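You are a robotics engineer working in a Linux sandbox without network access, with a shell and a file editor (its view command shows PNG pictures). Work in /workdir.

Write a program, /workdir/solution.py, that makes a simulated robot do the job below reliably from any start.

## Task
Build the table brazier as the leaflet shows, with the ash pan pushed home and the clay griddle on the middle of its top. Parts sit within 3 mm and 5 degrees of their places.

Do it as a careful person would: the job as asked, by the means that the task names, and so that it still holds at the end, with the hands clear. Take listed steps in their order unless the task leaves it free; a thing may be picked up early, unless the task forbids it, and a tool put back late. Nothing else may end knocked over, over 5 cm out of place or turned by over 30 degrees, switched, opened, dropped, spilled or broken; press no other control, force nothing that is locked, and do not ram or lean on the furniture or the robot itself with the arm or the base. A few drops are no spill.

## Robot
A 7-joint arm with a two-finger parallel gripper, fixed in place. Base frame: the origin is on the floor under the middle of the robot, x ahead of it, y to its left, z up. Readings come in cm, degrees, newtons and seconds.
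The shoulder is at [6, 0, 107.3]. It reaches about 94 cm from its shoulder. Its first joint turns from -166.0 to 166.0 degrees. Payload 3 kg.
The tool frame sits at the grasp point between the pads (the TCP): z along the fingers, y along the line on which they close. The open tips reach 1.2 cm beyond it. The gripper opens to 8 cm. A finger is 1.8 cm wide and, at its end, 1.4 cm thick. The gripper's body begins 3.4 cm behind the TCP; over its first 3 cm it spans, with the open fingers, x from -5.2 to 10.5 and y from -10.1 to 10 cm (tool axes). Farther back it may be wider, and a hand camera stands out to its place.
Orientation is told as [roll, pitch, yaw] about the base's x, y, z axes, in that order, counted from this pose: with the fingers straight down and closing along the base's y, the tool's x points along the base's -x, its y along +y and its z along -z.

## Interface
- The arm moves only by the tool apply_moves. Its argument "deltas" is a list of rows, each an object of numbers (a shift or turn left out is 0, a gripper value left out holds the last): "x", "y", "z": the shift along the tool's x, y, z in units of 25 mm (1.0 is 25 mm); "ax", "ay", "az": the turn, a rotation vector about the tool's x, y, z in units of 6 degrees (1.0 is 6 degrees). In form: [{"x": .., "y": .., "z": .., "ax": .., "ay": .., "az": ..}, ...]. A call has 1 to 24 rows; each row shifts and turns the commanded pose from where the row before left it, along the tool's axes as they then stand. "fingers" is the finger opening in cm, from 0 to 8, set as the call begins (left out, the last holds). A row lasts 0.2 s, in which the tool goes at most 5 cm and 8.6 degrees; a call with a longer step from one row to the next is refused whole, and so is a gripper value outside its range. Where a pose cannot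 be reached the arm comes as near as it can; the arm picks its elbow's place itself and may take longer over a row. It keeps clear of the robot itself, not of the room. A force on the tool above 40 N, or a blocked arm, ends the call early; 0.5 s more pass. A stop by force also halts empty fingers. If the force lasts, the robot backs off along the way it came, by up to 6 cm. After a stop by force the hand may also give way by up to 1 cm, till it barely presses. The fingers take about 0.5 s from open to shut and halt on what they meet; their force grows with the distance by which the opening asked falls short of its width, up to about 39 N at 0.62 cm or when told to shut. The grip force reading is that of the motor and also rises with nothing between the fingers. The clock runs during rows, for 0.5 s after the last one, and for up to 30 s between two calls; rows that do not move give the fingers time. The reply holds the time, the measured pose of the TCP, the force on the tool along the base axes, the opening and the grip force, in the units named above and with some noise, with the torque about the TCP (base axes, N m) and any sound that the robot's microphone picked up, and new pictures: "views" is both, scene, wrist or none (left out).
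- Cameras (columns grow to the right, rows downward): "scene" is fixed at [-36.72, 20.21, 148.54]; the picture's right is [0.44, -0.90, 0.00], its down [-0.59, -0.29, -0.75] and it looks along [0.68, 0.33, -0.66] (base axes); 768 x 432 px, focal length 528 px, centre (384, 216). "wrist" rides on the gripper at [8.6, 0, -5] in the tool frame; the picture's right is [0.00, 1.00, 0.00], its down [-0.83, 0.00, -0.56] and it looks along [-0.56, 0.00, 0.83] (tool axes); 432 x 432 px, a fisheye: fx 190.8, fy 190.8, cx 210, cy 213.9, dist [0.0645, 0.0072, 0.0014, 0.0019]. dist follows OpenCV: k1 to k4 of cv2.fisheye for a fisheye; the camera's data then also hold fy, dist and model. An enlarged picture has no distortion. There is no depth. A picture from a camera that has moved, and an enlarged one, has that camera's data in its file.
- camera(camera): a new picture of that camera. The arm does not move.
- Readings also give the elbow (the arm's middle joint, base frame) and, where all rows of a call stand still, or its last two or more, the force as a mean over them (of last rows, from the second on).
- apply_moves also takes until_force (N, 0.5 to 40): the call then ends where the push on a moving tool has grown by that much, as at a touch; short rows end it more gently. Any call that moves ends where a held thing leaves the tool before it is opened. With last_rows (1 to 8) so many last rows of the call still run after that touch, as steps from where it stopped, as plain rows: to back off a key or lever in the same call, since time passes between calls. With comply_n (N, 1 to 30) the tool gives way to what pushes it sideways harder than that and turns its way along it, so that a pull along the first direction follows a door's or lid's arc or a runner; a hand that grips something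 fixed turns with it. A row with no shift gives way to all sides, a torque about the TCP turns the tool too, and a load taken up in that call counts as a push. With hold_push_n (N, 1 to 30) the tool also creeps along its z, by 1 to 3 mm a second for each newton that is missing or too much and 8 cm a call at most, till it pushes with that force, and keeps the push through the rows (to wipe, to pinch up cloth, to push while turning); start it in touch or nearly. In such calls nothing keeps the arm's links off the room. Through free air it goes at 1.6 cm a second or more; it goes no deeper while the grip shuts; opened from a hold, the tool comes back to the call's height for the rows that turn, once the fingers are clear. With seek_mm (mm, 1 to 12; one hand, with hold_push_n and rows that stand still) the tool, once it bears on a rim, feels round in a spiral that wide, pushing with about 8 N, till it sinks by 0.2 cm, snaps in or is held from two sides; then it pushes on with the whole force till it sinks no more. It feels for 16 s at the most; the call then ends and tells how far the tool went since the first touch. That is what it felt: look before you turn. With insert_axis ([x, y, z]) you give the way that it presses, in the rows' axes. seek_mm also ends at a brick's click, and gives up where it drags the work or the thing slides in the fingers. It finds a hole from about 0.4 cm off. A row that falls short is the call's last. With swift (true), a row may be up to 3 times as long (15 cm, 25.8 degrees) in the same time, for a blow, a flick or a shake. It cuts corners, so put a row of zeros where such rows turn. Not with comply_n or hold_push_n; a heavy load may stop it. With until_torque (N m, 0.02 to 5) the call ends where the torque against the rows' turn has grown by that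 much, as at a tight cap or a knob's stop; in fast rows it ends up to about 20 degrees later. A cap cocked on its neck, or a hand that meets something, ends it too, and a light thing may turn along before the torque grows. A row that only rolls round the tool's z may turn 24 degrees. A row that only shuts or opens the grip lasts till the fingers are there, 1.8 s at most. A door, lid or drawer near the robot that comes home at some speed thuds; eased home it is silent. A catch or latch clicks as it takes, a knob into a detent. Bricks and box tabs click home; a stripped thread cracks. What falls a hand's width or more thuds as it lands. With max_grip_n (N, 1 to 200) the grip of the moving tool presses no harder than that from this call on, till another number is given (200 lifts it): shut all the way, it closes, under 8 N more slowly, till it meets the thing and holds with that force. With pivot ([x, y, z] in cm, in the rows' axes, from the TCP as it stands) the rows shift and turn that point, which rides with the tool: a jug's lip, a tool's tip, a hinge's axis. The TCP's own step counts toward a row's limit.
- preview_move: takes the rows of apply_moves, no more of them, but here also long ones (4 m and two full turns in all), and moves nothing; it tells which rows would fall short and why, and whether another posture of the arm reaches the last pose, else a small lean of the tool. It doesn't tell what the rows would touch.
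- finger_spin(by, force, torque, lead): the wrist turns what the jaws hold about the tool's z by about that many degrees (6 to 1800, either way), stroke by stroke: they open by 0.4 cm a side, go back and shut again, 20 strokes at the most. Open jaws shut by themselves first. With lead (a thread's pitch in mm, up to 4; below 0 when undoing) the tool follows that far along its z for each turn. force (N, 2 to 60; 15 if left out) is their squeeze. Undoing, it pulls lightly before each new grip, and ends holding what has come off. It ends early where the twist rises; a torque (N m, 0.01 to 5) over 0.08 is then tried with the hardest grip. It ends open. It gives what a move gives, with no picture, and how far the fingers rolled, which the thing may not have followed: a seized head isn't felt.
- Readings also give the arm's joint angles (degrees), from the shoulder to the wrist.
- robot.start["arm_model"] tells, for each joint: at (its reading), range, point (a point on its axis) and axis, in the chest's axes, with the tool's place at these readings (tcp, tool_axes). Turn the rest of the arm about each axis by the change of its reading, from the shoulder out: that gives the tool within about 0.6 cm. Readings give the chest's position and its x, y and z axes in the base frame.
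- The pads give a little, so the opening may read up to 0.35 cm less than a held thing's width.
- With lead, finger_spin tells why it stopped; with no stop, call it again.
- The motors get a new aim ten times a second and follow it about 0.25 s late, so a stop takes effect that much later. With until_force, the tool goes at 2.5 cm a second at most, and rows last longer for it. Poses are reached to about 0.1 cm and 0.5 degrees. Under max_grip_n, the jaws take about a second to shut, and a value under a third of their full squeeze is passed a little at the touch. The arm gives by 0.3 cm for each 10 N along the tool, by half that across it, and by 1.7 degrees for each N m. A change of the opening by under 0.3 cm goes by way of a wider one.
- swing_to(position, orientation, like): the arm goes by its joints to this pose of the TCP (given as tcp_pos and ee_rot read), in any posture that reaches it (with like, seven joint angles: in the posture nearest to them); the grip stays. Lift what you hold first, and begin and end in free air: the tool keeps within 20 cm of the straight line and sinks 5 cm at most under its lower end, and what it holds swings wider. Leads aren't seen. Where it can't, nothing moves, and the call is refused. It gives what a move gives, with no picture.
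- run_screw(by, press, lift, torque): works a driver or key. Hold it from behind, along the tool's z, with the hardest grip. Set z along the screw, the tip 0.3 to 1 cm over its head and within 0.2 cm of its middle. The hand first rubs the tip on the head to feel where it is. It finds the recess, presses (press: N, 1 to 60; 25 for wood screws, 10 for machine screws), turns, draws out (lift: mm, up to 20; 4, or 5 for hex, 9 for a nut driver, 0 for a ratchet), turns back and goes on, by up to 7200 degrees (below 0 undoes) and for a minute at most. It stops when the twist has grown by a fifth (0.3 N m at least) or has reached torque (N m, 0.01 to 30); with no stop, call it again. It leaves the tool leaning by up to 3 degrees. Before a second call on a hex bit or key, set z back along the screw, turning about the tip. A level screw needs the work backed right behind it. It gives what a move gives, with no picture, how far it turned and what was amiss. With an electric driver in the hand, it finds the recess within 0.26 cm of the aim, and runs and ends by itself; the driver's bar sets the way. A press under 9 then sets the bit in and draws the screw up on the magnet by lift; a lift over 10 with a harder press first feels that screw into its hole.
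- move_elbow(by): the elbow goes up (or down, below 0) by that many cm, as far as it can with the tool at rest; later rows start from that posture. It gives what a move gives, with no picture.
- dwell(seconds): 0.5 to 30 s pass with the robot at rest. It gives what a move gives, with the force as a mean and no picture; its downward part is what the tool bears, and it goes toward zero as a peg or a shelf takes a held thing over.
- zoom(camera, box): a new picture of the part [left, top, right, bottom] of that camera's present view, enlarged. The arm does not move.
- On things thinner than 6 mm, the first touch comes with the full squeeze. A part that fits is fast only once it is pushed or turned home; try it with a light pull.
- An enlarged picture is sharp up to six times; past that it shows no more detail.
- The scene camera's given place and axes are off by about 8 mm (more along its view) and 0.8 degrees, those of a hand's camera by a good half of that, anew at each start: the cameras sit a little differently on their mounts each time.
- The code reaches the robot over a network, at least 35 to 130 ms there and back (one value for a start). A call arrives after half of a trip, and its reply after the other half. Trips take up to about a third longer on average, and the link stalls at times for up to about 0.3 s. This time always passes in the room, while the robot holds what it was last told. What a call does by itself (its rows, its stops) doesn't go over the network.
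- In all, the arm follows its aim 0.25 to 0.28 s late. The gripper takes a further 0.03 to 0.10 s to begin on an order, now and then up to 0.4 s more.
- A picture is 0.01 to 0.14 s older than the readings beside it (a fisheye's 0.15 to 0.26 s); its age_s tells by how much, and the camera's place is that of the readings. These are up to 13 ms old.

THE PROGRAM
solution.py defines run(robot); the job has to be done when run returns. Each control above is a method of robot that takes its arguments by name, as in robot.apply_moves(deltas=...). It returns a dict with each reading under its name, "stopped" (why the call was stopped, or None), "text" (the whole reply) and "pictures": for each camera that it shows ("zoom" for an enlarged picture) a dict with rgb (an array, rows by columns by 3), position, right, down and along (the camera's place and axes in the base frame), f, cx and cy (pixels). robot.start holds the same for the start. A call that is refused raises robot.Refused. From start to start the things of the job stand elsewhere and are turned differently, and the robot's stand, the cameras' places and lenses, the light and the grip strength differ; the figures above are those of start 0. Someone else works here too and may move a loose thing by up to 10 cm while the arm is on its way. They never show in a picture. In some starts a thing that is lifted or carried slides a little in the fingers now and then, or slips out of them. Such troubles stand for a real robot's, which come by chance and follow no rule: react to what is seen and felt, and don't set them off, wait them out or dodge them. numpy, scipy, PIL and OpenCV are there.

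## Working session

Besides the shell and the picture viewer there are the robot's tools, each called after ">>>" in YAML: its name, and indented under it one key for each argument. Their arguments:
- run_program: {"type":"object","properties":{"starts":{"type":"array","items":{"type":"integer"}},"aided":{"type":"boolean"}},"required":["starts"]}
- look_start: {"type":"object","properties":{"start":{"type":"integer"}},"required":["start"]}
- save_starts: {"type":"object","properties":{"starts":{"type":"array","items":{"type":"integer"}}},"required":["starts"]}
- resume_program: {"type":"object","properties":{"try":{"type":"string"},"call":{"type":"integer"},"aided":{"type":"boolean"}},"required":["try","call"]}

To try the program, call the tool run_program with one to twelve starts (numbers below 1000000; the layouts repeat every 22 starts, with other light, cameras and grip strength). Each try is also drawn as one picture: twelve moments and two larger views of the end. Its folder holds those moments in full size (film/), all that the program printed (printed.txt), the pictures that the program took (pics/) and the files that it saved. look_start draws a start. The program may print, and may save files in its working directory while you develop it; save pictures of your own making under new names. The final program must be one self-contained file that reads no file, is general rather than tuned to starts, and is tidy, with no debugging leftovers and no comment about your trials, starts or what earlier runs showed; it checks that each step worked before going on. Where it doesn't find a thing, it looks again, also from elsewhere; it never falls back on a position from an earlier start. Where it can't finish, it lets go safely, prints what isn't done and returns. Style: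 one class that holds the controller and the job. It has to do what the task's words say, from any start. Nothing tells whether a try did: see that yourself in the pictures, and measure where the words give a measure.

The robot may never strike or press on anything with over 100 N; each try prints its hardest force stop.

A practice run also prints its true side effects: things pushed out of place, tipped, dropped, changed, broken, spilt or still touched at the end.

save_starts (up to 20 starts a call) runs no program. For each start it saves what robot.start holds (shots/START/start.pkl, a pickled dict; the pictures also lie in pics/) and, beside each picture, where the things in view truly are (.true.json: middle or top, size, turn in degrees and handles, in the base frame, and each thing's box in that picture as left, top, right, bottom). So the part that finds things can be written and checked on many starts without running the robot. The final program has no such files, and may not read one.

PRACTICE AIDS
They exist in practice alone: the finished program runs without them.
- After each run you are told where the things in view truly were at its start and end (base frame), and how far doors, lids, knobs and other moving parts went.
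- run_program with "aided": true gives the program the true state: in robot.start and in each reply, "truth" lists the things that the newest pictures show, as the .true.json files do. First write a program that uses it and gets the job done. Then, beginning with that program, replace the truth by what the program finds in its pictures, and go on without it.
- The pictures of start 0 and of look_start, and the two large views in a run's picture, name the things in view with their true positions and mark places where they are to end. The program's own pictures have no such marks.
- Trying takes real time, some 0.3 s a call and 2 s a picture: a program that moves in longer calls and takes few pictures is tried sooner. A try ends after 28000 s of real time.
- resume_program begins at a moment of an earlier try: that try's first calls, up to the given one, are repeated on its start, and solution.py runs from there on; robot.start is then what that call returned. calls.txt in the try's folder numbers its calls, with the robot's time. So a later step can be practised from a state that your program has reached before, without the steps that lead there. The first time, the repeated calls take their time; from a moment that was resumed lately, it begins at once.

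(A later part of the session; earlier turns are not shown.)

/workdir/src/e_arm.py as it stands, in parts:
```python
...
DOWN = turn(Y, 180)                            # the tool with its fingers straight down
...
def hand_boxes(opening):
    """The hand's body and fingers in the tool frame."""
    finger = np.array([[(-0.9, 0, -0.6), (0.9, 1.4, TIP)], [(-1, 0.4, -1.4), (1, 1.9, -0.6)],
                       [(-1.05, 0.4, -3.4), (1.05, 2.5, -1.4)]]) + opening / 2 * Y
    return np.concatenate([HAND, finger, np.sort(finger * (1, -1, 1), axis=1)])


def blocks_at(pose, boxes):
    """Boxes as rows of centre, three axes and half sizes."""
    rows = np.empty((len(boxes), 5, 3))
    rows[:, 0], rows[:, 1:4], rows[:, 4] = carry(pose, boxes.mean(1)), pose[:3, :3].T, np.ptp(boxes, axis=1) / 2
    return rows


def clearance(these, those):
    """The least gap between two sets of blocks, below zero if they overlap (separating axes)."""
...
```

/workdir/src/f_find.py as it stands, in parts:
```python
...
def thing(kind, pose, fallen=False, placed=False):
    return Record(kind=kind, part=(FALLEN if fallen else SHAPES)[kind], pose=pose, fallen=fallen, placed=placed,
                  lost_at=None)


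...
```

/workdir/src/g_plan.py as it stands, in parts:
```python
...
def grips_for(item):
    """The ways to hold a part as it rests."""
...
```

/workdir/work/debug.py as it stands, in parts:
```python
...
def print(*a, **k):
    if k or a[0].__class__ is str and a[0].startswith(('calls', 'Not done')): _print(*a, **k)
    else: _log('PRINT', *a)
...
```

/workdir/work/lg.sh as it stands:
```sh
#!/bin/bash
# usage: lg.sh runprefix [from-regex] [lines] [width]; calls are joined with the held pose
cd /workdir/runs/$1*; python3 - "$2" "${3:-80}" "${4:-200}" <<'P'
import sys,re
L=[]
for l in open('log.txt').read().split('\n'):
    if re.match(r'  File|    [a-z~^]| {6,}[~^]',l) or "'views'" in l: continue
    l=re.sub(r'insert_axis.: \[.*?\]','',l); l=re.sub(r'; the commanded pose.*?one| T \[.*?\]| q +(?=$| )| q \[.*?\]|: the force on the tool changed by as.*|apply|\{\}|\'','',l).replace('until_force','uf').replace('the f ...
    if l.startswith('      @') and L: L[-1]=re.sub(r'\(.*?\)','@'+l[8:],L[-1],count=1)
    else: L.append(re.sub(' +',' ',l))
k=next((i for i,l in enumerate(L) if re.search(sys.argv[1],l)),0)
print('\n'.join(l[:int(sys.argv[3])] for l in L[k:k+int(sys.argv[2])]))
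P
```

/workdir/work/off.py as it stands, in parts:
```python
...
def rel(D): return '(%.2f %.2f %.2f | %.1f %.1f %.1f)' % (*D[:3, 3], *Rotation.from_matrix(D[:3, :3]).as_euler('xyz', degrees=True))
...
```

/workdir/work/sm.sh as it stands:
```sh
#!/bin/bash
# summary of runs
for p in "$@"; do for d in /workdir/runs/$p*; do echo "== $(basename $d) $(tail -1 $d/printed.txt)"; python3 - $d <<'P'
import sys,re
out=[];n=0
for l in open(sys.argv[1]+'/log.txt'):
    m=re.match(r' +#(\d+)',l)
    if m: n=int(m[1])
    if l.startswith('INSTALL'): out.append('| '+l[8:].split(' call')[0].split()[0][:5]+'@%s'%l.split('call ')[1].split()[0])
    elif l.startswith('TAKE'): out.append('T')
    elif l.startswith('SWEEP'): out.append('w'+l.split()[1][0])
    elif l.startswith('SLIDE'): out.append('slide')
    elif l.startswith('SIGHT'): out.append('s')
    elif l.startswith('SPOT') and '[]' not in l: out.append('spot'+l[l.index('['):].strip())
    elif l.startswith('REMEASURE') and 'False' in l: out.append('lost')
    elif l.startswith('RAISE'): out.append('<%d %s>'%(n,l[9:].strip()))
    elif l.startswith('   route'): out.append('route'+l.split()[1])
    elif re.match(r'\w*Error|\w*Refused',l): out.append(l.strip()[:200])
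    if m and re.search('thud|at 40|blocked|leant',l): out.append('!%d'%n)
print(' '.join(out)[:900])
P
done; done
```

>>> run_program:
  starts: [653,654,655,656,657,658,659,660,661,662,663,664]

```text
start 653: the program ran to its end; ended at 586 s after 286 calls; force stops 0; side effects: none; picture: runs/094_start653/film.png
truly, at the start (base frame, cm): pierced wall middle [58.3, 7.0, 79.3], turned -52.0 degrees; handle wall middle [60.9, 9.0, 79.3], turned -52.0 degrees; handle wall middle [76.1, 12.3, 75.5], turned -45.0 degrees; draught wall middle [55.7, 5.0, 79.3], turned -52.0 degrees; ash pan middle [72.2, -6.4, 75.7], turned -41.0 degrees; fire grate middle [91.9, 16.7, 75.5], turned -114.0 degrees; pot frame middle [44.9, 50.6, 75.0], turned -45.0 degrees; clay griddle middle [33.3, 35.6, 75.5], turned -25.0 degrees; wall rack middle [60.5, 8.7, 75.1], turned -52.0 degrees; brazier base middle [51.4, 25.2, 79.9], turned -45.0 degrees
truly, at the end (base frame, cm): handle wall middle [57.1, 21.4, 80.3], turned -135.0 degrees; ash pan middle [50.9, 24.7, 77.5], turned -45.0 degrees; pot frame middle [52.3, 26.2, 85.9], turned -45.0 degrees; clay griddle middle [52.3, 26.3, 88.5], turned -47.0 degrees; brazier base middle [51.4, 25.2, 79.9], turned -45.0 degrees; wall rack middle [60.4, 8.7, 75.1], turned -52.0 degrees; brazier leaflet middle [75.6, 45.2, 87.3], turned -45.0 degrees
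calls 286 t 586.0 real 789 cpu 115

start 654: the program ran to its end; ended at 660 s after 319 calls; force stops 0; side effects: none; picture: runs/094_start654/film.png
truly, at the start (base frame, cm): pierced wall middle [58.9, 5.3, 79.3], turned -35.0 degrees; handle wall middle [60.8, 7.9, 79.3], turned -35.0 degrees; handle wall middle [70.1, 20.1, 75.5], turned -99.0 degrees; draught wall middle [57.0, 2.5, 79.3], turned -35.0 degrees; ash pan middle [72.1, -3.8, 75.7], turned -39.0 degrees; fire grate middle [87.5, 13.4, 75.5], turned -68.0 degrees; pot frame middle [42.8, 52.2, 75.0], turned -44.0 degrees; clay griddle middle [29.5, 34.3, 75.5], turned 22.0 degrees; brazier base middle [51.4, 25.2, 79.9], turned -45.0 degrees; hinge fork middle [15.4, 51.8, 76.8], turned -45.0 degrees; ring bracket middle [22.3, 59.2, 75.7], turned -41.0 degrees; wall rack middle [60.5, 7.6, 75.1], turned -35.0 degrees
truly, at the end (base frame, cm): pierced wall middle [57.0, 30.8, 80.3], turned -45.0 degrees; handle wall middle [57.2, 21.5, 80.3], turned -135.0 degrees; draught wall middle [47.8, 21.5, 80.3], turned -45.0 degrees; ash pan middle [50.8, 24.8, 77.5], turned -45.0 degrees; fire grate middle [52.3, 26.3, 81.1], turned -45.0 degrees; pot frame middle [52.3, 26.3, 85.9], turned -45.0 degrees; clay griddle middle [52.2, 26.3, 88.5], turned -45.0 degrees; brazier base middle [51.4, 25.2, 79.9], turned -45.0 degrees; wall rack middle [60.5, 7.5, 75.1], turned -35.0 degrees; brazier leaflet middle [75.9, 45.3, 87.3], turned -46.0 degrees
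calls 319 t 659.9 real 887 cpu 137

start 655: the program ran to its end; ended at 762 s after 346 calls; force stops 0; side effects: none; picture: runs/094_start655/film.png
truly, at the start (base frame, cm): pierced wall middle [47.7, 42.0, 79.3], turned -8.0 degrees; handle wall middle [48.2, 45.2, 79.3], turned -8.0 degrees; handle wall middle [42.0, 58.6, 75.5], turned -98.0 degrees; draught wall middle [47.3, 38.7, 79.3], turned -8.0 degrees; ash pan middle [65.6, 45.0, 75.7], turned 7.0 degrees; fire grate middle [61.9, 68.2, 75.5], turned 96.0 degrees; pot frame middle [1.7, 63.0, 75.0], turned -4.0 degrees; clay griddle middle [5.6, 43.0, 75.5], turned -88.0 degrees; brazier base middle [28.5, 49.1, 79.9], turned 0.0 degrees; wall rack middle [48.1, 44.7, 75.1], turned -8.0 degrees; brazier leaflet middle [31.5, 80.4, 87.3], turned 0.0 degrees
truly, at the end (base frame, cm): handle wall middle [35.3, 50.6, 80.3], turned -90.0 degrees; handle wall middle [21.8, 50.5, 80.3], turned 90.0 degrees; draught wall middle [28.6, 44.0, 80.3], turned 0.0 degrees; ash pan middle [28.5, 48.4, 77.5], turned 0.0 degrees; fire grate middle [28.6, 50.5, 81.1], turned -180.0 degrees; pot frame middle [28.6, 50.5, 85.9], turned 0.0 degrees; clay griddle middle [28.6, 50.5, 88.5], turned 1.0 degrees; brazier base middle [28.5, 49.1, 79.9], turned 0.0 degrees; wall rack middle [48.1, 44.8, 75.1], turned -8.0 degrees; brazier leaflet middle [31.5, 80.4, 87.3], turned 0.0 degrees
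calls 346 t 761.5 real 999 cpu 174

start 656: the program ran to its end; ended at 691 s after 347 calls; force stops 0; side effects: none; picture: runs/094_start656/film.png
truly, at the start (base frame, cm): pierced wall middle [52.9, 48.4, 79.3], turned 0.0 degrees; handle wall middle [52.9, 51.7, 79.3], turned 0.0 degrees; handle wall middle [34.8, 70.0, 75.5], turned -167.0 degrees; draught wall middle [52.8, 45.1, 79.3], turned 0.0 degrees; ash pan middle [70.0, 47.8, 75.7], turned -27.0 degrees; fire grate middle [57.9, 67.5, 75.5], turned -88.0 degrees; pot frame middle [11.0, 67.5, 75.0], turned 0.0 degrees; clay griddle middle [13.0, 49.0, 75.5], turned 20.0 degrees; brazier base middle [33.5, 54.1, 79.9], turned 0.0 degrees; hinge fork middle [-10.7, 47.5, 76.8], turned 0.0 degrees; ring bracket middle [-11.1, 57.6, 75.7], turned 4.0 degrees
truly, at the end (base frame, cm): handle wall middle [40.2, 55.5, 80.3], turned -90.0 degrees; draught wall middle [33.4, 48.9, 80.3], turned 0.0 degrees; ash pan middle [33.4, 53.4, 77.5], turned 0.0 degrees; pot frame middle [33.5, 55.5, 85.9], turned 0.0 degrees; clay griddle middle [33.3, 55.4, 88.5], turned 1.0 degrees; brazier base middle [33.5, 54.1, 79.9], turned 0.0 degrees; wall rack middle [52.8, 51.0, 75.1], turned 0.0 degrees; brazier leaflet middle [36.5, 85.4, 87.3], turned 0.0 degrees
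calls 347 t 690.9 real 913 cpu 142

start 657: the program ran to its end; ended at 603 s after 303 calls; force stops 0; side effects: none; picture: runs/094_start657/film.png
truly, at the start (base frame, cm): pierced wall middle [56.7, 2.4, 79.3], turned -51.0 degrees; handle wall middle [59.2, 4.4, 79.3], turned -51.0 degrees; handle wall middle [67.5, 18.4, 75.5], turned -60.0 degrees; draught wall middle [54.1, 0.3, 79.3], turned -51.0 degrees; ash pan middle [69.0, -8.8, 75.7], turned -43.0 degrees; fire grate middle [82.7, 7.9, 75.5], turned 93.0 degrees; pot frame middle [41.4, 47.0, 75.0], turned -45.0 degrees; clay griddle middle [24.9, 33.0, 75.5], turned -80.0 degrees; brazier base middle [47.8, 21.7, 79.9], turned -45.0 degrees
truly, at the end (base frame, cm): handle wall middle [53.5, 17.8, 80.3], turned -135.0 degrees; handle wall middle [44.1, 27.4, 80.3], turned 45.0 degrees; draught wall middle [44.3, 17.9, 80.3], turned -45.0 degrees; ash pan middle [47.4, 21.2, 77.5], turned -45.0 degrees; fire grate middle [49.0, 22.6, 81.1], turned 135.0 degrees; pot frame middle [48.8, 22.7, 85.9], turned -45.0 degrees; clay griddle middle [48.9, 22.5, 88.5], turned -46.0 degrees; brazier base middle [47.9, 21.6, 79.9], turned -45.0 degrees; wall rack middle [58.8, 4.1, 75.1], turned -51.0 degrees; brazier leaflet middle [72.0, 41.6, 87.3], turned -45.0 degrees
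calls 303 t 602.5 real 869 cpu 128

start 658: the program ran to its end; ended at 655 s after 299 calls; force stops 0; side effects: none; picture: runs/094_start658/film.png
truly, at the start (base frame, cm): pierced wall middle [48.3, 26.9, 79.3], turned -40.0 degrees; handle wall middle [57.8, 36.3, 75.8], turned -34.0 degrees; handle wall middle [45.7, 60.5, 75.5], turned -42.0 degrees; draught wall middle [46.1, 24.3, 79.3], turned -40.0 degrees; ash pan middle [71.6, 23.3, 75.7], turned -63.0 degrees; fire grate middle [80.1, 41.6, 75.5], turned 47.0 degrees; pot frame middle [31.1, 71.1, 75.0], turned -45.0 degrees; clay griddle middle [14.5, 60.7, 75.5], turned 39.0 degrees; wall rack middle [50.1, 29.0, 75.1], turned -40.0 degrees; brazier base middle [37.2, 46.4, 79.9], turned -45.0 degrees
truly, at the end (base frame, cm): handle wall middle [33.4, 52.1, 80.3], turned 45.0 degrees; draught wall middle [33.6, 42.7, 80.3], turned -45.0 degrees; ash pan middle [36.7, 46.0, 77.5], turned -45.0 degrees; fire grate middle [38.3, 47.4, 81.1], turned 135.0 degrees; pot frame middle [38.2, 47.4, 85.9], turned -45.0 degrees; clay griddle middle [38.2, 47.5, 88.5], turned -47.0 degrees; brazier base middle [37.2, 46.4, 79.9], turned -45.0 degrees; wall rack middle [50.1, 29.0, 75.1], turned -41.0 degrees; brazier leaflet middle [61.4, 66.4, 87.3], turned -45.0 degrees
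calls 299 t 654.6 real 887 cpu 150

start 659: the program ran to its end; ended at 636 s after 311 calls; force stops 0; side effects: none; picture: runs/094_start659/film.png
truly, at the start (base frame, cm): pierced wall middle [46.0, 46.4, 79.3], turned -2.0 degrees; handle wall middle [47.2, 49.5, 79.3], turned 178.0 degrees; handle wall middle [40.7, 65.6, 75.5], turned -77.0 degrees; draught wall middle [45.9, 43.1, 79.3], turned -2.0 degrees; ash pan middle [64.5, 47.9, 75.7], turned -147.0 degrees; fire grate middle [56.0, 66.6, 75.5], turned 85.0 degrees; pot frame middle [6.6, 67.5, 75.0], turned 0.0 degrees; clay griddle middle [6.1, 45.3, 75.5], turned 44.0 degrees; brazier base middle [28.5, 54.1, 79.9], turned 0.0 degrees; wall rack middle [46.1, 49.2, 75.1], turned -2.0 degrees
truly, at the end (base frame, cm): handle wall middle [35.3, 55.5, 80.3], turned -90.0 degrees; handle wall middle [21.8, 55.6, 80.3], turned 90.0 degrees; draught wall middle [28.6, 49.0, 80.3], turned 0.0 degrees; ash pan middle [28.6, 53.4, 77.5], turned 0.0 degrees; fire grate middle [28.5, 55.5, 81.1], turned 0.0 degrees; pot frame middle [28.4, 55.5, 85.9], turned 0.0 degrees; clay griddle middle [28.5, 55.5, 88.5], turned 1.0 degrees; brazier base middle [28.5, 54.2, 79.9], turned 0.0 degrees; wall rack middle [46.1, 49.2, 75.1], turned -2.0 degrees; brazier leaflet middle [31.5, 85.4, 87.3], turned 0.0 degrees
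calls 311 t 635.4 real 912 cpu 144

start 660: the program ran to its end; ended at 677 s after 322 calls; force stops 0; side effects: none; picture: runs/094_start660/film.png
truly, at the start (base frame, cm): pierced wall middle [43.0, 47.6, 79.3], turned -9.0 degrees; handle wall middle [43.5, 50.8, 79.3], turned -9.0 degrees; handle wall middle [36.1, 67.9, 75.5], turned -96.0 degrees; draught wall middle [42.5, 44.3, 79.3], turned -9.0 degrees; ash pan middle [60.7, 46.4, 75.7], turned -4.0 degrees; fire grate middle [57.2, 72.0, 75.5], turned 166.0 degrees; pot frame middle [1.0, 67.5, 75.0], turned 0.0 degrees; clay griddle middle [2.8, 48.9, 75.5], turned 21.0 degrees; brazier base middle [23.5, 54.1, 79.9], turned 0.0 degrees; hinge fork middle [-20.7, 47.5, 76.8], turned 0.0 degrees; ring bracket middle [-21.1, 57.6, 75.7], turned 4.0 degrees; column sleeve middle [-30.0, 48.5, 77.7], turned 0.0 degrees; brazier leaflet middle [26.5, 85.4, 87.3], turned 0.0 degrees
truly, at the end (base frame, cm): handle wall middle [30.2, 55.5, 80.3], turned -90.0 degrees; handle wall middle [16.7, 55.6, 80.3], turned 90.0 degrees; draught wall middle [23.6, 49.0, 80.3], turned 0.0 degrees; ash pan middle [23.6, 53.4, 77.5], turned 0.0 degrees; fire grate middle [23.6, 55.6, 81.1], turned 180.0 degrees; pot frame middle [23.5, 55.5, 85.9], turned 0.0 degrees; clay griddle middle [23.5, 55.5, 88.5], turned -1.0 degrees; brazier base middle [23.5, 54.1, 79.9], turned 0.0 degrees; wall rack middle [43.5, 50.3, 75.1], turned -9.0 degrees; brazier leaflet middle [26.5, 85.4, 87.3], turned 0.0 degrees
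calls 322 t 677.4 real 891 cpu 143

start 661: the program ran to its end; ended at 587 s after 283 calls; force stops 0; side effects: none; picture: runs/094_start661/film.png
truly, at the start (base frame, cm): pierced wall middle [51.4, 36.1, 79.3], turned -3.0 degrees; handle wall middle [48.0, 56.4, 75.5], turned -115.0 degrees; handle wall middle [51.7, 43.9, 79.3], turned -3.0 degrees; draught wall middle [51.2, 32.7, 79.3], turned -3.0 degrees; ash pan middle [69.6, 36.3, 75.7], turned -6.0 degrees; fire grate middle [67.2, 59.0, 75.5], turned 82.0 degrees; pot frame middle [5.7, 60.2, 75.0], turned -90.0 degrees; clay griddle middle [13.0, 39.0, 75.5], turned 20.0 degrees; hinge fork middle [-10.7, 37.5, 76.8], turned 0.0 degrees; brazier base middle [33.5, 44.1, 79.9], turned 0.0 degrees; ring bracket middle [-11.1, 47.6, 75.7], turned 4.0 degrees; column sleeve middle [-20.0, 38.5, 77.7], turned 0.0 degrees
truly, at the end (base frame, cm): handle wall middle [26.7, 45.4, 80.3], turned 90.0 degrees; handle wall middle [40.2, 45.6, 80.3], turned -90.0 degrees; draught wall middle [33.5, 39.0, 80.3], turned 0.0 degrees; ash pan middle [33.5, 43.4, 77.5], turned 0.0 degrees; fire grate middle [33.5, 45.5, 81.1], turned 0.0 degrees; pot frame middle [33.5, 45.6, 85.9], turned -90.0 degrees; clay griddle middle [33.5, 45.5, 88.5], turned 1.0 degrees; brazier base middle [33.5, 44.2, 79.9], turned 0.0 degrees; wall rack middle [51.5, 38.7, 75.1], turned -3.0 degrees; brazier leaflet middle [36.5, 75.4, 87.3], turned 0.0 degrees
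calls 283 t 586.6 real 848 cpu 134

start 662: the program ran to its end; ended at 725 s after 369 calls; force stops 0; side effects: none; picture: runs/094_start662/film.png
truly, at the start (base frame, cm): pierced wall middle [47.3, 40.8, 79.3], turned -4.0 degrees; handle wall middle [44.5, 59.5, 75.5], turned -52.0 degrees; handle wall middle [47.9, 48.6, 79.3], turned -4.0 degrees; draught wall middle [47.0, 37.5, 79.3], turned -4.0 degrees; ash pan middle [63.4, 40.8, 75.7], turned 173.0 degrees; fire grate middle [62.5, 63.8, 75.5], turned 102.0 degrees; pot frame middle [6.0, 62.5, 75.0], turned 0.0 degrees; clay griddle middle [4.9, 42.5, 75.5], turned 106.0 degrees; brazier base middle [28.5, 49.1, 79.9], turned 0.0 degrees; brazier leaflet middle [31.5, 80.4, 87.3], turned 0.0 degrees; ring bracket middle [-16.1, 52.6, 75.7], turned 4.0 degrees; wall rack middle [47.5, 43.6, 75.1], turned -4.0 degrees; hinge fork middle [-15.7, 42.5, 76.8], turned 0.0 degrees
truly, at the end (base frame, cm): handle wall middle [35.2, 50.5, 80.3], turned -90.0 degrees; draught wall middle [28.6, 43.9, 80.3], turned 0.0 degrees; ash pan middle [28.6, 48.3, 77.5], turned 0.0 degrees; fire grate middle [28.5, 50.6, 81.1], turned -180.0 degrees; pot frame middle [28.4, 50.5, 85.9], turned 0.0 degrees; clay griddle middle [28.5, 50.5, 88.5], turned -178.0 degrees; brazier base middle [28.5, 49.1, 79.9], turned 0.0 degrees; wall rack middle [47.5, 43.4, 75.1], turned -5.0 degrees; brazier leaflet middle [31.5, 80.4, 87.3], turned 0.0 degrees
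calls 369 t 724.5 real 991 cpu 165

start 663: the program ran to its end; ended at 593 s after 284 calls; force stops 0; side effects: none; picture: runs/094_start663/film.png
truly, at the start (base frame, cm): pierced wall middle [42.1, 42.0, 79.3], turned -4.0 degrees; handle wall middle [42.4, 45.3, 79.3], turned -4.0 degrees; handle wall middle [39.5, 57.3, 75.6], turned -15.0 degrees; draught wall middle [41.9, 38.7, 79.3], turned -4.0 degrees; ash pan middle [59.0, 42.3, 75.7], turned -17.0 degrees; fire grate middle [56.9, 64.8, 75.5], turned -16.0 degrees; pot frame middle [1.0, 62.5, 75.0], turned 0.0 degrees; clay griddle middle [3.0, 44.0, 75.5], turned 20.0 degrees; wall rack middle [42.3, 44.8, 75.1], turned -4.0 degrees; brazier base middle [23.5, 49.1, 79.9], turned 0.0 degrees
truly, at the end (base frame, cm): handle wall middle [30.3, 50.5, 80.3], turned -90.0 degrees; handle wall middle [16.8, 50.6, 80.3], turned 90.0 degrees; draught wall middle [23.5, 44.0, 80.3], turned 0.0 degrees; ash pan middle [23.5, 48.5, 77.5], turned 0.0 degrees; fire grate middle [23.6, 50.6, 81.1], turned 0.0 degrees; pot frame middle [23.5, 50.5, 85.9], turned 0.0 degrees; clay griddle middle [23.4, 50.5, 88.5], turned -1.0 degrees; brazier base middle [23.5, 49.2, 79.9], turned 0.0 degrees; wall rack middle [42.4, 44.8, 75.1], turned -4.0 degrees; brazier leaflet middle [26.5, 80.4, 87.3], turned 0.0 degrees
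calls 284 t 592.9 real 819 cpu 122

start 664: the program ran to its end; ended at 559 s after 272 calls; force stops 0; side effects: none; picture: runs/094_start664/film.png
truly, at the start (base frame, cm): pierced wall middle [43.0, 37.2, 79.3], turned 0.0 degrees; handle wall middle [31.1, 58.2, 75.5], turned -168.0 degrees; handle wall middle [42.8, 29.0, 75.8], turned 38.0 degrees; draught wall middle [43.0, 33.9, 79.3], turned 0.0 degrees; ash pan middle [58.5, 41.1, 75.7], turned 0.0 degrees; fire grate middle [56.0, 58.0, 75.5], turned 0.0 degrees; pot frame middle [1.0, 57.5, 75.0], turned 0.0 degrees; clay griddle middle [3.0, 39.0, 75.5], turned 20.0 degrees; brazier base middle [23.5, 44.1, 79.9], turned 0.0 degrees; wall rack middle [43.0, 40.0, 75.1], turned 0.0 degrees; brazier leaflet middle [26.5, 75.4, 87.3], turned 0.0 degrees
truly, at the end (base frame, cm): handle wall middle [30.2, 45.4, 80.3], turned -90.0 degrees; draught wall middle [23.5, 39.0, 80.3], turned 0.0 degrees; ash pan middle [23.4, 43.5, 77.5], turned 0.0 degrees; fire grate middle [23.5, 45.6, 81.1], turned 0.0 degrees; pot frame middle [23.5, 45.5, 85.9], turned 0.0 degrees; clay griddle middle [23.4, 45.5, 88.5], turned -1.0 degrees; brazier base middle [23.5, 44.2, 79.9], turned 0.0 degrees; wall rack middle [43.0, 40.0, 75.1], turned 0.0 degrees; brazier leaflet middle [26.5, 75.4, 87.3], turned 0.0 degrees
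calls 272 t 559.1 real 774 cpu 119
```

```bash
cd /workdir/work && ./sm.sh 094 2>&1 | cut -c1-360 | grep -v '^=='; ./lg.sh 093_start649 'INSTALL ash' 75 150 | grep -v '^ BASE'
```

```text
| pierc@20 T s wT | handl@52 T s | handl@77 T s s | draug@107 T s wT | ash@144 T s s | grate@179 slide slide T s s | pot@232 T s s | gridd@259 T s s
| pierc@20 T s | handl@45 T s wT | handl@72 T s s | draug@108 T s wT | ash@143 T s s | grate@180 slide T s s | pot@220 T s <235 travel the pot frame slipped out of the fingers> T s s | gridd@267 T s s T s s
| pierc@20 T s | handl@47 T s wT | handl@74 slide T <96 take the handle wall slipped out of the fingers> T s route-0.2 s wT | draug@140 T s | ash@171 T lost <176 take the ash pan is no longer where it was> T s !194 <194 travel the ash pan slipped out of the fingers> T s s | grate@236 slide slide T s s | pot@295 T s s | gridd@322 T s s
| pierc@20 T s wT | handl@56 T s wT | handl@88 slide slide T s route-0.2 s wT | draug@170 T s wF | ash@203 T s s | grate@237 slide slide T s s | pot@292 T s s | gridd@318 T s s
| pierc@20 T s wT | handl@49 T s wT | handl@77 T s s wT | draug@127 T s | ash@153 T s s | grate@188 T s s | pot@216 T s s s s | gridd@276 T s s
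| pierc@20 T s | handl@45 T s s wT | handl@84 slide T s s | draug@135 T s | ash@160 T lost <166 take the ash pan is no longer where it was> T s s | grate@207 slide T s s | pot@248 T s s | gridd@275 T s s
| pierc@20 T route-0.2 s wT | handl@48 T route-0.2 s wT | handl@75 slide T s s wT | draug@121 T s wT | ash@152 T lost <157 take the ash pan is no longer where it was> T s T s s | grate@214 slide T s s | pot@255 T s s s | gridd@288 T s s
| pierc@20 T s wT | handl@49 T s wT | handl@77 slide T s s wT | draug@130 T s | ash@157 T lost <162 take the ash pan is no longer where it was> T s s | grate@202 slide T s s | pot@248 T <260 glide the pot frame slipped out of the fingers> T s s | gridd@296 T s s
| pierc@20 T s wT | handl@50 T s wT | handl@78 slide T s s | draug@122 T s | ash@147 T s s | grate@184 slide lost <189 slide the grate is no longer where it was> slide T s s | pot@234 T s s | gridd@259 T s s
| pierc@20 T s wT | handl@49 T s wT s wT | handl@99 slide T s s wT | draug@150 T s | ash@189 T s T s s | grate@242 slide T s s | pot@292 T s s s s | gridd@340 T s s
| pierc@20 T s | handl@46 T s wT | handl@77 slide T s s wT | draug@132 T s | ash@157 T s s | grate@191 slide T s s | pot@231 T s s | gridd@258 T s s
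| pierc@20 T s | handl@46 T s route-0.7 s wT | handl@83 T s s | draug@125 T s | ash@150 T s s | grate@190 T s s | pot@221 T s s | gridd@246 T s s
INSTALL ash pan call 153 cpu 53
ROUND call 153
 #154 t306.9 20 (34.08 -8.03 14.77 | -0.0 -4.7 -59.7) F [0.3, 0.2, 0.0] w 1.35 0.1 
 #155 t308.1 move_0 {by: 1.47} (34.04 -7.94 14.86 | 0.1 -4.8 -59.5) F [0.0, -0.3, 0.0] w 1.35 0.0 
REMEASURE ash pan True (35.55 -4.29 0.09 | 0.0 0.0 169.0) change (-0.10 -0.06 0.00 | 0.0 0.0 0.7) d019_re_ash_pan
SLIDE ash pan (34.40 -10.18 1.34 | 0.0 0.0 120.0) [-3.3 -3.3 0. ] 
 #158 t318.3 24 {fingers: 0.0} (34.45 -10.05 7.25 | -0.1 0.0 120.2) F [0.6, 0.4, 0.1] w 0.01 22.8 
REMEASURE ash pan False (35.55 -4.29 0.09 | 0.0 0.0 169.0) change (0.00 0.00 0.00 | -0.0 0.0 0.0) d020_re_ash_pan
RAISE in slide the ash pan is no longer where it was
PRINT the ash pan is no longer where it was
 #161 t321.7 5 {uf: 10, fingers: 1.51} (34.32 -10.14 11.42 | -0.1 0.0 120.1) F [0.3, -1.2, 0.3] w 1.49 0.1
ROUND call 161
 #162 t327.4 24 (34.23 -7.99 14.75 | -0.0 -4.8 -59.7) F [-0.6, 0.0, 0.1] w 1.49 0.1 
REMEASURE ash pan True (35.58 2.29 0.08 | 0.0 0.0 168.4) change (1.23 -6.47 -0.00 | -0.0 0.0 -0.5) d021_re_ash_pan
 #165 t331.0 3 (34.04 -1.34 14.70 | -0.3 -5.2 -55.1) F [0.1, -1.0, -1.0] w 1.49 0.1
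REMEASURE ash pan True (35.59 2.30 0.08 | 0.0 0.0 168.4) change (-0.01 -0.00 0.00 | 0.0 0.0 -0.0) d022_re_ash_pan
TAKE ash pan (-0.00 -1.46 1.89 | -0.0 -28.0 -90.0) open 3.3 scoop 0 short 0.0
 #168 t342.6 19 {fingers: 3.3} (35.94 3.73 8.24 | -0.1 -28.1 78.2) F [0.4, -1.0, -0.3] w 3.3 0.0 
REMEASURE ash pan True (35.59 2.29 0.08 | 0.0 0.0 168.4) change (0.00 0.00 -0.00 | 0.0 -0.0 -0.0) d023_re_ash_pan
 #171 t346.0 3 {uf: 6} (35.93 3.71 4.40 | 0.1 -28.1 78.6) F [-0.6, 0.4, 0.5] w 3.3 0.1
 #172 t347.9 7 {uf: 5} (35.99 3.72 3.05 | 0.1 -28.1 78.5) F [0.8, -0.7, 0.2] w 3.3 0.1 STOP 6
RAISE in take the hand met something on the way to the ash pan
PRINT the hand met something on the way to the ash pan
 #173 t350.1 6 {uf: 10, fingers: 4.8} (35.83 3.70 7.08 | 0.1 -28.1 78.5) F [0.6, 0.0, 0.3] w 4.81 0.1
ROUND call 173
 #174 t354.8 19 (34.15 -1.27 14.84 | 0.1 -4.9 -55.4) F [-0.4, -0.2, -0.1] w 4.81 0.0 
REMEASURE ash pan True (35.58 2.17 0.08 | 0.0 0.0 168.5) change (-0.02 0.12 0.00 | 0.0 0.0 0.1) d024_re_ash_pan
SLIDE ash pan (34.39 -3.71 1.33 | 0.0 0.0 120.0) [ -2.7 -10.2 0. ] 
 #177 t366.4 23 {fingers: 0.0} (34.33 -3.75 7.38 | -0.1 0.3 119.8) F [1.0, 0.0, -0.2] w 0.03 23.5 
REMEASURE ash pan True (35.56 2.18 0.08 | 0.0 0.0 168.5) change (0.02 -0.01 0.00 | 0.0 -0.0 -0.1) d025_re_ash_pan
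 #180 t370.4 7 {uf: 5} (34.27 -3.50 1.86 | 0.1 -0.2 120.2) F [0.0, -0.8, -0.3] w 0.03 23.3 
 #181 t372.2 11 {uf: 4} (34.28 -3.58 1.75 | 0.1 -0.1 120.2) F [1.2, -0.7, 0.3] w 0.03 23.9 STOP 6
RAISE in slide the fingers did not come to bear on the ash pan
PRINT the fingers did not come to bear on the ash pan
 #182 t374.5 6 {uf: 10, fingers: 1.53} (34.20 -3.63 5.78 | 0.1 -0.2 120.2) F [-0.1, 0.1, 0.3] w 1.53 0.1
ROUND call 182
 #183 t380.1 23 (34.09 -1.50 14.71 | -0.0 -5.0 -55.5) F [0.3, 0.5, -0.5] w 1.53 0.1 
REMEASURE ash pan True (35.82 2.32 0.08 | 0.0 0.0 169.4) change (-0.23 -0.19 0.00 | 0.0 0.0 0.9) d026_re_ash_pan
TAKE ash pan (0.00 -1.43 1.91 | -0.0 35.0 90.0) open 3.3 scoop 0 short 0.0
 #186 t387.6 9 {fingers: 3.3} (36.18 3.63 8.05 | -0.4 34.9 -101.0) F [0.6, -0.6, 0.7] w 3.27 0.0 
REMEASURE ash pan True (35.80 2.34 0.08 | 0.0 0.0 169.5) change (0.02 -0.01 0.00 | 0.0 0.0 0.1) d027_re_ash_pan
 #189 t390.9 3 {uf: 6} (35.90 4.08 4.39 | -0.1 35.2 -100.6) F [-0.3, -0.5, 0.5] w 3.27 0.0
 #190 t392.7 7 {uf: 5} (36.10 3.86 3.27 | -0.1 35.2 -100.7) F [0.7, -0.2, 1.0] w 3.27 0.1 STOP 6
RAISE in take the hand met something on the way to the ash pan
PRINT the hand met something on the way to the ash pan
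 #191 t394.9 5 {uf: 10, fingers: 4.77} (36.15 3.91 7.33 | -0.1 35.2 -100.6) F [-0.5, -0.6, 0.4] w 4.79 0.0
ROUND call 191
 #192 t397.7 9 (34.22 -1.53 14.69 | 0.1 -5.1 -55.5) F [-1.2, 0.4, 0.4] w 4.79 0.0 
REMEASURE ash pan True (35.79 2.27 0.09 | 0.0 0.0 169.3) change (0.00 0.07 0.00 | 0.0 0.0 -0.2) d028_re_ash_pan
SLIDE ash pan (34.68 -3.63 1.34 | -0.0 -0.0 -60.0) [ -2.7 -10.2 0. ] 
 #195 t404.8 3 {fingers: 0.0} (34.60 -3.70 7.44 | -0.1 -0.3 -59.8) F [0.3, 0.5, 0.6] w 0.0 23.4
REMEASURE ash pan True (35.77 2.27 0.09 | 0.0 0.0 169.3) change (0.02 -0.00 0.00 | 0.0 -0.0 0.0) d029_re_ash_pan
 #198 t408.9 7 {uf: 5} (34.72 -3.42 1.87 | -0.0 0.3 -59.8) F [-0.1, 0.2, 0.5] w 0.0 23.7 
 #199 t410.5 12 {uf: 4} (34.68 -3.40 1.74 | -0.0 0.3 -59.8) F [-0.6, -0.9, 1.6] w 0.0 22.9 STOP 5
RAISE in slide the fingers did not come to bear on the ash pan
PRINT the fingers did not come to bear on the ash pan
 #200 t412.8 6 {uf: 10, fingers: 1.5} (34.73 -3.28 5.68 | -0.0 0.3 -59.8) F [-0.5, 0.9, 0.0] w 1.52 0.1
ROUND call 200
 #201 t414.5 4 (36.37 -4.24 14.65 | -0.0 10.0 -55.7) F [0.2, 0.3, 0.4] w 1.52 0.0
REMEASURE ash pan True (35.78 2.29 0.09 | 0.0 0.0 169.3) change (-0.01 -0.02 0.00 | 0.0 -0.0 -0.0) d030_re_ash_pan
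SLIDE ash pan (34.67 -3.60 1.34 | 0.0 0.0 135.0) [ -2.7 -10.2 0. ] 
 #204 t425.9 24 {fingers: 0.0} (34.60 -3.65 7.39 | -0.1 -0.1 131.3) F [0.3, 0.1, 0.2] w 0.0 23.6 
 #205 t426.7 1 {fingers: 0.0} (34.62 -3.65 7.30 | -0.1 -0.1 134.9) F [0.1, 0.3, 0.6] w 0.0 23.9
REMEASURE ash pan True (35.78 2.29 0.08 | 0.0 -0.0 169.3) change (0.00 0.00 -0.00 | 0.0 -0.0 0.0) d031_re_ash_pan
 #208 t430.7 7 {uf: 5} (34.56 -3.55 1.91 | -0.1 -0.1 135.3) F [0.2, 0.2, 0.7] w 0.0 23.9 
 #209 t432.7 12 {uf: 4} (34.59 -3.55 1.73 | 0.3 0.0 135.3) F [-0.2, -1.0, 0.6] w 0.0 24.5 STOP 7
 #210 t434.0 3 {hold_push_n: 7, } (34.58 -3.54 1.72 | 0.1 0.0 135.3) F [-1.51, -0.78, 6.71] w 0.0 24.2
 #211 t436.0 7 {hold_push_n: 7, } (33.90 -5.97 1.74 | 0.0 0.0 135.4) F [-1.3, 1.3, 6.9] w 0.0 24.0 
 #212 t438.1 7 {hold_push_n: 7, } (33.19 -8.61 1.73 | 0.1 0.1 135.3) F [1.0, 3.2, 6.3] w 0.0 24.0 
 #213 t440.1 7 {hold_push_n: 7, } (32.57 -11.22 1.74 | 0.1 0.1 135.4) F [1.3, 3.2, 6.6] w 0.0 24.2 
 #214 t442.2 7 {hold_push_n: 7, } (31.84 -13.88 1.75 | 0.8 -0.1 135.3) F [-1.3, 0.6, 6.6] w 0.0 24.1 
 #215 t444.4 4 {uf: 10} (31.61 -13.92 5.41 | 0.8 -0.1 135.3) F [-0.8, -0.3, -0.4] w 0.0 24.2
ROUND call 215
 #216 t450.1 24 (31.90 -11.88 14.00 | -1.5 -4.9 -49.9) F [0.1, 1.0, -0.9] w 0.0 24.0 
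 #217 t451.2 2 (31.82 -11.72 14.90 | -0.2 -4.9 -61.4) F [-0.2, 0.1, 0.1] w 0.0 24.5
```

```bash
cd /workdir/work && grep -h "^TAKE ash pan" /workdir/runs/0[6-9]*/log.txt | awk '{print $8,$9}' | sort | uniq -c | sort -k3,3 -k2,2n; grep -h -A8 "^SLIDE ash pan" /workdir/runs/0[6-9]*/log.txt | grep "until_force': 4" | sed 's/.*(\([-0-9. ]*\) |.*/\1/' | awk '{print $3}' | sort -n | tr '\n' ' '; cat > e41.py <<'E'
from off import *
it=thing('ash pan',np.eye(4))
plate=blocks_at(np.eye(4),it.part.boxes[:2])
for g in grips_for(it):
    print(rel(g.pose@DOWN), round(clearance(blocks_at(g.pose,hand_boxes(g.opening)),plate),2))
E
python3 e41.py; cat ../src/j_plan.py
```

```text
    124 0.0 -0.0
      2 0.0 -14.0
      1 -0.0 -28.0
     17 0.0 -35.0
      1 0.0 -7.0
      8 -0.0 14.0
      4 0.0 21.0
      1 -0.0 28.0
      1 -0.0 35.0
     40 0.0 7.0
1.66 1.71 1.73 1.74 1.75 1.78 1.85 1.86 (-0.00 -1.80 1.91 | 0.0 -42.0 90.0) 0.14
(-0.00 -1.77 1.91 | 0.0 -35.0 90.0) 0.16
(-0.00 -1.74 1.89 | 0.0 -28.0 90.0) 0.19
(-0.00 -1.71 1.85 | 0.0 -21.0 90.0) 0.24
(-0.00 -1.67 1.78 | 0.0 -14.0 90.0) 0.3
(-0.00 -1.64 1.70 | 0.0 -7.0 90.0) 0.38
(-0.00 -1.60 1.60 | 0.0 -0.0 90.0) 0.33
(0.00 -1.56 1.70 | 0.0 7.0 90.0) 0.08
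(0.00 -1.53 1.78 | -0.0 14.0 90.0) -0.17
(0.00 -1.49 1.85 | -0.0 21.0 90.0) -0.42
(0.00 -1.46 1.89 | -0.0 28.0 90.0) -0.62
(0.00 -1.43 1.91 | -0.0 35.0 90.0) -0.64
(0.00 -1.40 1.91 | 0.0 42.0 90.0) -1.06
(-0.00 -1.40 1.91 | 0.0 -42.0 -90.0) -3.98
(-0.00 -1.43 1.91 | -0.0 -35.0 -90.0) -2.72
(-0.00 -1.46 1.89 | -0.0 -28.0 -90.0) -1.35
(-0.00 -1.49 1.85 | -0.0 -21.0 -90.0) -0.42
(-0.00 -1.53 1.78 | -0.0 -14.0 -90.0) -0.17
(-0.00 -1.56 1.70 | 0.0 -7.0 -90.0) 0.08
(-0.00 -1.60 1.60 | 0.0 -0.0 -90.0) 0.33
(0.00 -1.64 1.70 | 0.0 7.0 -90.0) 0.38
(0.00 -1.67 1.78 | 0.0 14.0 -90.0) 0.3
(0.00 -1.71 1.85 | 0.0 21.0 -90.0) 0.24
(0.00 -1.74 1.89 | 0.0 28.0 -90.0) 0.19
(0.00 -1.77 1.91 | 0.0 35.0 -90.0) 0.16
(0.00 -1.80 1.91 | 0.0 42.0 -90.0) 0.14
    # ------------------------------------------------------------ planning

    def holds(self, item, poses, grips):
        """For each pose of an item and each grip, how well the hand comes to it. What was tried before counts less."""
        chains = [[pose @ last for last in (grip.scoop + grip.rise)[-1:]] + approach(grip, pose)
                  for pose in poses for grip in grips]
        obstacles = blocks_of(self.others(item))
        merits = self.ease(chains, [grip.opening for grip in grips] * len(poses), obstacles)
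        for attempt in self.attempts:
            merits -= 0.55 * np.array([np.abs((chain[-1] - attempt) * (5, 5, 5, 1)).max() < 0.8 for chain in chains])
        tall = blocks_of([other for other in self.others(item) if other.kind != "rack"])
        for n, (pose, grip) in enumerate(product(poses, grips)):
            if merits[n] > 0 and grip.scoop:
                raised = blocks_at(pose @ grip.scoop[-1] @ inverse(grip.carried), item.part.boxes)
                merits[n] = min(merits[n], 1 + 3 * clearance(raised, tall))
            elif merits[n] > 0 and grip.feel and abs(pose[2, 1]) < 0.998:      # it lies level once nothing props it up
                merits[n] = min(merits[n], clearance(blocks_at(pose, item.part.boxes), obstacles) - 0.5)
        return merits.reshape(len(poses), len(grips))

    def fittings(self, item, places):
        """The grips on an item, each with one of these places and how well it brings the item there."""
        grips = [Record(**vars(grip), place=place @ twin)
                 for grip in grips_for(item) for place in places for twin in SYMMETRY[item.kind]]
        chains = np.array([way_home(item.kind, self.base.pose @ grip.place, grip.short) @ grip.carried
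                           for grip in grips])
        _, firsts, alike = np.unique(chains.round(3), axis=0, return_index=True, return_inverse=True)
        merits = self.ease(chains[firsts], [grips[n].release for n in firsts], blocks_of(self.others(item)))
        for grip, merit in zip(grips, merits[alike.ravel()]):
            grip.merit = merit
        return grips

    def best_grip(self, item, grips, need):
        """The best of these grips among those that reach the item where it is, or None."""
        ranked = [(min(merit, grip.merit) + (merit + grip.merit) / 10 - grip.cost
                   - gap(item.pose, self.base.pose @ grip.place)[1] / 900, grip)
                  for grip, merit in zip(grips, self.holds(item, [item.pose], grips)[0]) if merit > need]
        return max(ranked, key=lambda option: option[0])[1] if ranked else None

    def borne(self, item, pose):
        """Would the table, or the rack or the base if the item rests on that, bear it in this pose?"""
        centre = carry(pose @ inverse(item.pose), middle(item))
        if lowest(blocks_at(pose, item.part.boxes)) > self.level() + 0.6:
            if self.on_base(item):
                return np.abs(carry(inverse(self.base.pose), centre)[:2]).max() < 6
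            return any(np.all(np.abs(carry(inverse(rack.pose), centre)[:2]) < (5.8, 4.6 if lies_flat(item) else 9))
                       for rack in self.things if rack.kind == "rack")
        if item.kind == "handle wall" and pose[2, 1] < -0.5:
            centre = min(centre, carry(pose, (0, HANDLE_OUT, HANDLE_UP)), key=self.table.pose[:3, 1].dot)
        depth = carry(inverse(self.table.pose), centre)[1]
        return depth > 2 and (cv2.pointPolygonTest(self.ground, tuple(centre[:2]), True) > 3
                              or item.fallen and depth < 12 and abs(carry(inverse(self.base.pose), centre)[0]) < 42)

    def free(self, item, poses, margin):
        """Those of the poses in which an item is borne and clear of all else."""
        obstacles = blocks_of(self.others(item))
        return [pose for pose in poses
                if self.borne(item, pose) and clearance(blocks_at(pose, item.part.boxes), obstacles) > margin]

    def slide_for(self, item, grips, need, leans):
        """The shortest slide that brings an item within reach of one of the grips: a press and a shift, or None."""
        if leans:
            ways = [sign * unit(np.cross(item.pose[:3, 1], Z)) for sign in (1, -1)]
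            presses = [shove for way in ways for shove in shoves_for(item, way)]
        else:
            ways = [self.base.pose[:3, :3] @ turn(Z, angle)[:3, 0] for angle in range(0, 360, 15)]
            presses = presses_for(item, outward(self.arm, item.pose), heading(self.base.pose[:3, 0]))
        for press, merit in zip(presses, self.holds(item, [np.eye(4)], presses)[0]):
            press.merit = min(merit, 1) - press.cost if merit > need else -9
        presses = sorted((press for press in presses if press.merit > -9), key=lambda press: -press.merit)
        grips = list({np.array([grip.pose] + grip.rise).tobytes(): grip for grip in grips}.values())
        for kind in dict.fromkeys(veers(item, press) for press in presses):
            alike = [press for press in presses if veers(item, press) == kind]
            slide = self.slide_by(item, alike[:80], ways, grips, need)
            if slide:
                return slide
        return None

    def slide_by(self, item, presses, ways, grips, need):
        """The best slide along one of these ways, by one of these presses, all of which move the item alike."""
        obstacles, leans = blocks_of(self.others(item)), presses[0].way is not None
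        margin, best = min(0.8, clearance(blocks_of([item]), obstacles)) - 0.2, (-9, None)
        costs = np.array([grip.cost for grip in grips]) - min(grip.cost for grip in grips)
        for length in np.arange(2, 5.1, 0.5) if leans else np.arange(2, 27, 2):
            poses = [dragged(item, presses[0], length * way) for way in ways]
            kept = [bool(self.free(item, [pose], margin - 0.2 * leans)) for pose in poses]
            ways, poses = list(compress(ways, kept)), list(compress(poses, kept))
            if not ways or best[0] > 1.2 - length / 20:
                break
            merits = self.holds(item, poses, grips)
            merits = np.where(merits > need, np.minimum(merits, 1.2) - costs / 2, -9).max(1)
            for n in np.argsort(-merits)[:4]:
                if merits[n] - length / 20 > best[0] + 0.01:
                    fitting = [press for press in presses if press.way is None or press.way is ways[n]]
                    offset = (length + LAG * (not leans)) * ways[n]
                    chains = [[shift(*part * offset) @ press.pose for part in (1, 0.66, 0.33)] for press in fitting]
                    usable = np.flatnonzero(self.ease(chains, 0, obstacles) > need)
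                    if len(usable):
                        best = merits[n] - length / 20, (fitting[usable[0]], offset)
        return best[1]

    def resting_places(self, item):
        """Poses in which an item can be put down. A wall is laid on its handle, also on the rack or at the edge."""
        spots = [self.base.pose @ shift(x, y) for x in range(-40, 51, 3) for y in range(-20, 31, 3)]
        rest, margin = RESTS[item.kind][0][0], 1.2
        if item.kind == "handle wall":
            spots += [self.table.pose @ shift(x, 2.2) for x in range(-40, 41, 4)]
            spots += [rack.pose @ shift(x, y, RACK_TOP + 0.1) for rack in self.things if rack.kind == "rack"
                      for x, y in product((-3, 0, 3), repeat=2)]
            rest, margin = ON_HANDLE, 0.05
        shoulder = self.arm.points[0]
        spots = [spot for spot in spots if spot[0, 3] > 10 and np.linalg.norm(spot[:2, 3] - shoulder[:2]) > 32]
        return self.free(item, [spot @ turn(Z, yaw) @ rest for spot in spots for yaw in range(0, 360, 30)], margin)

    def stopover_for(self, item, grips, need):
        """A grip and a pose at which to put an item down, so that one of these grips reaches it; or None."""
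        firsts = lifts_for(item)
        firsts = [grip for grip, merit in zip(firsts, self.holds(item, [item.pose], firsts)[0]) if merit > need]
        poses = self.resting_places(item) if firsts else []
        poses.sort(key=lambda pose: np.linalg.norm(pose[:2, 3] - item.pose[:2, 3]) + gap(pose, item.pose)[1] / 20)
        best = None
        for batch in (poses[n:n + 30] for n in range(0, len(poses), 30)):
            for pose, later in zip(batch, self.holds(item, batch, grips).max(1)):
                if later > (best[0] if best else need):
                    merits = self.holds(item, [pose], firsts)[0]
                    n = np.argmax(np.minimum(merits, 1) - [grip.cost / 2 for grip in firsts] - 9 * (merits < need))
                    if min(later, merits[n]) > (best[0] if best else need):
                        best = min(later, merits[n]), firsts[n], pose
            if best and best[0] > 0.9:
                break
        return best and best[1:]
```

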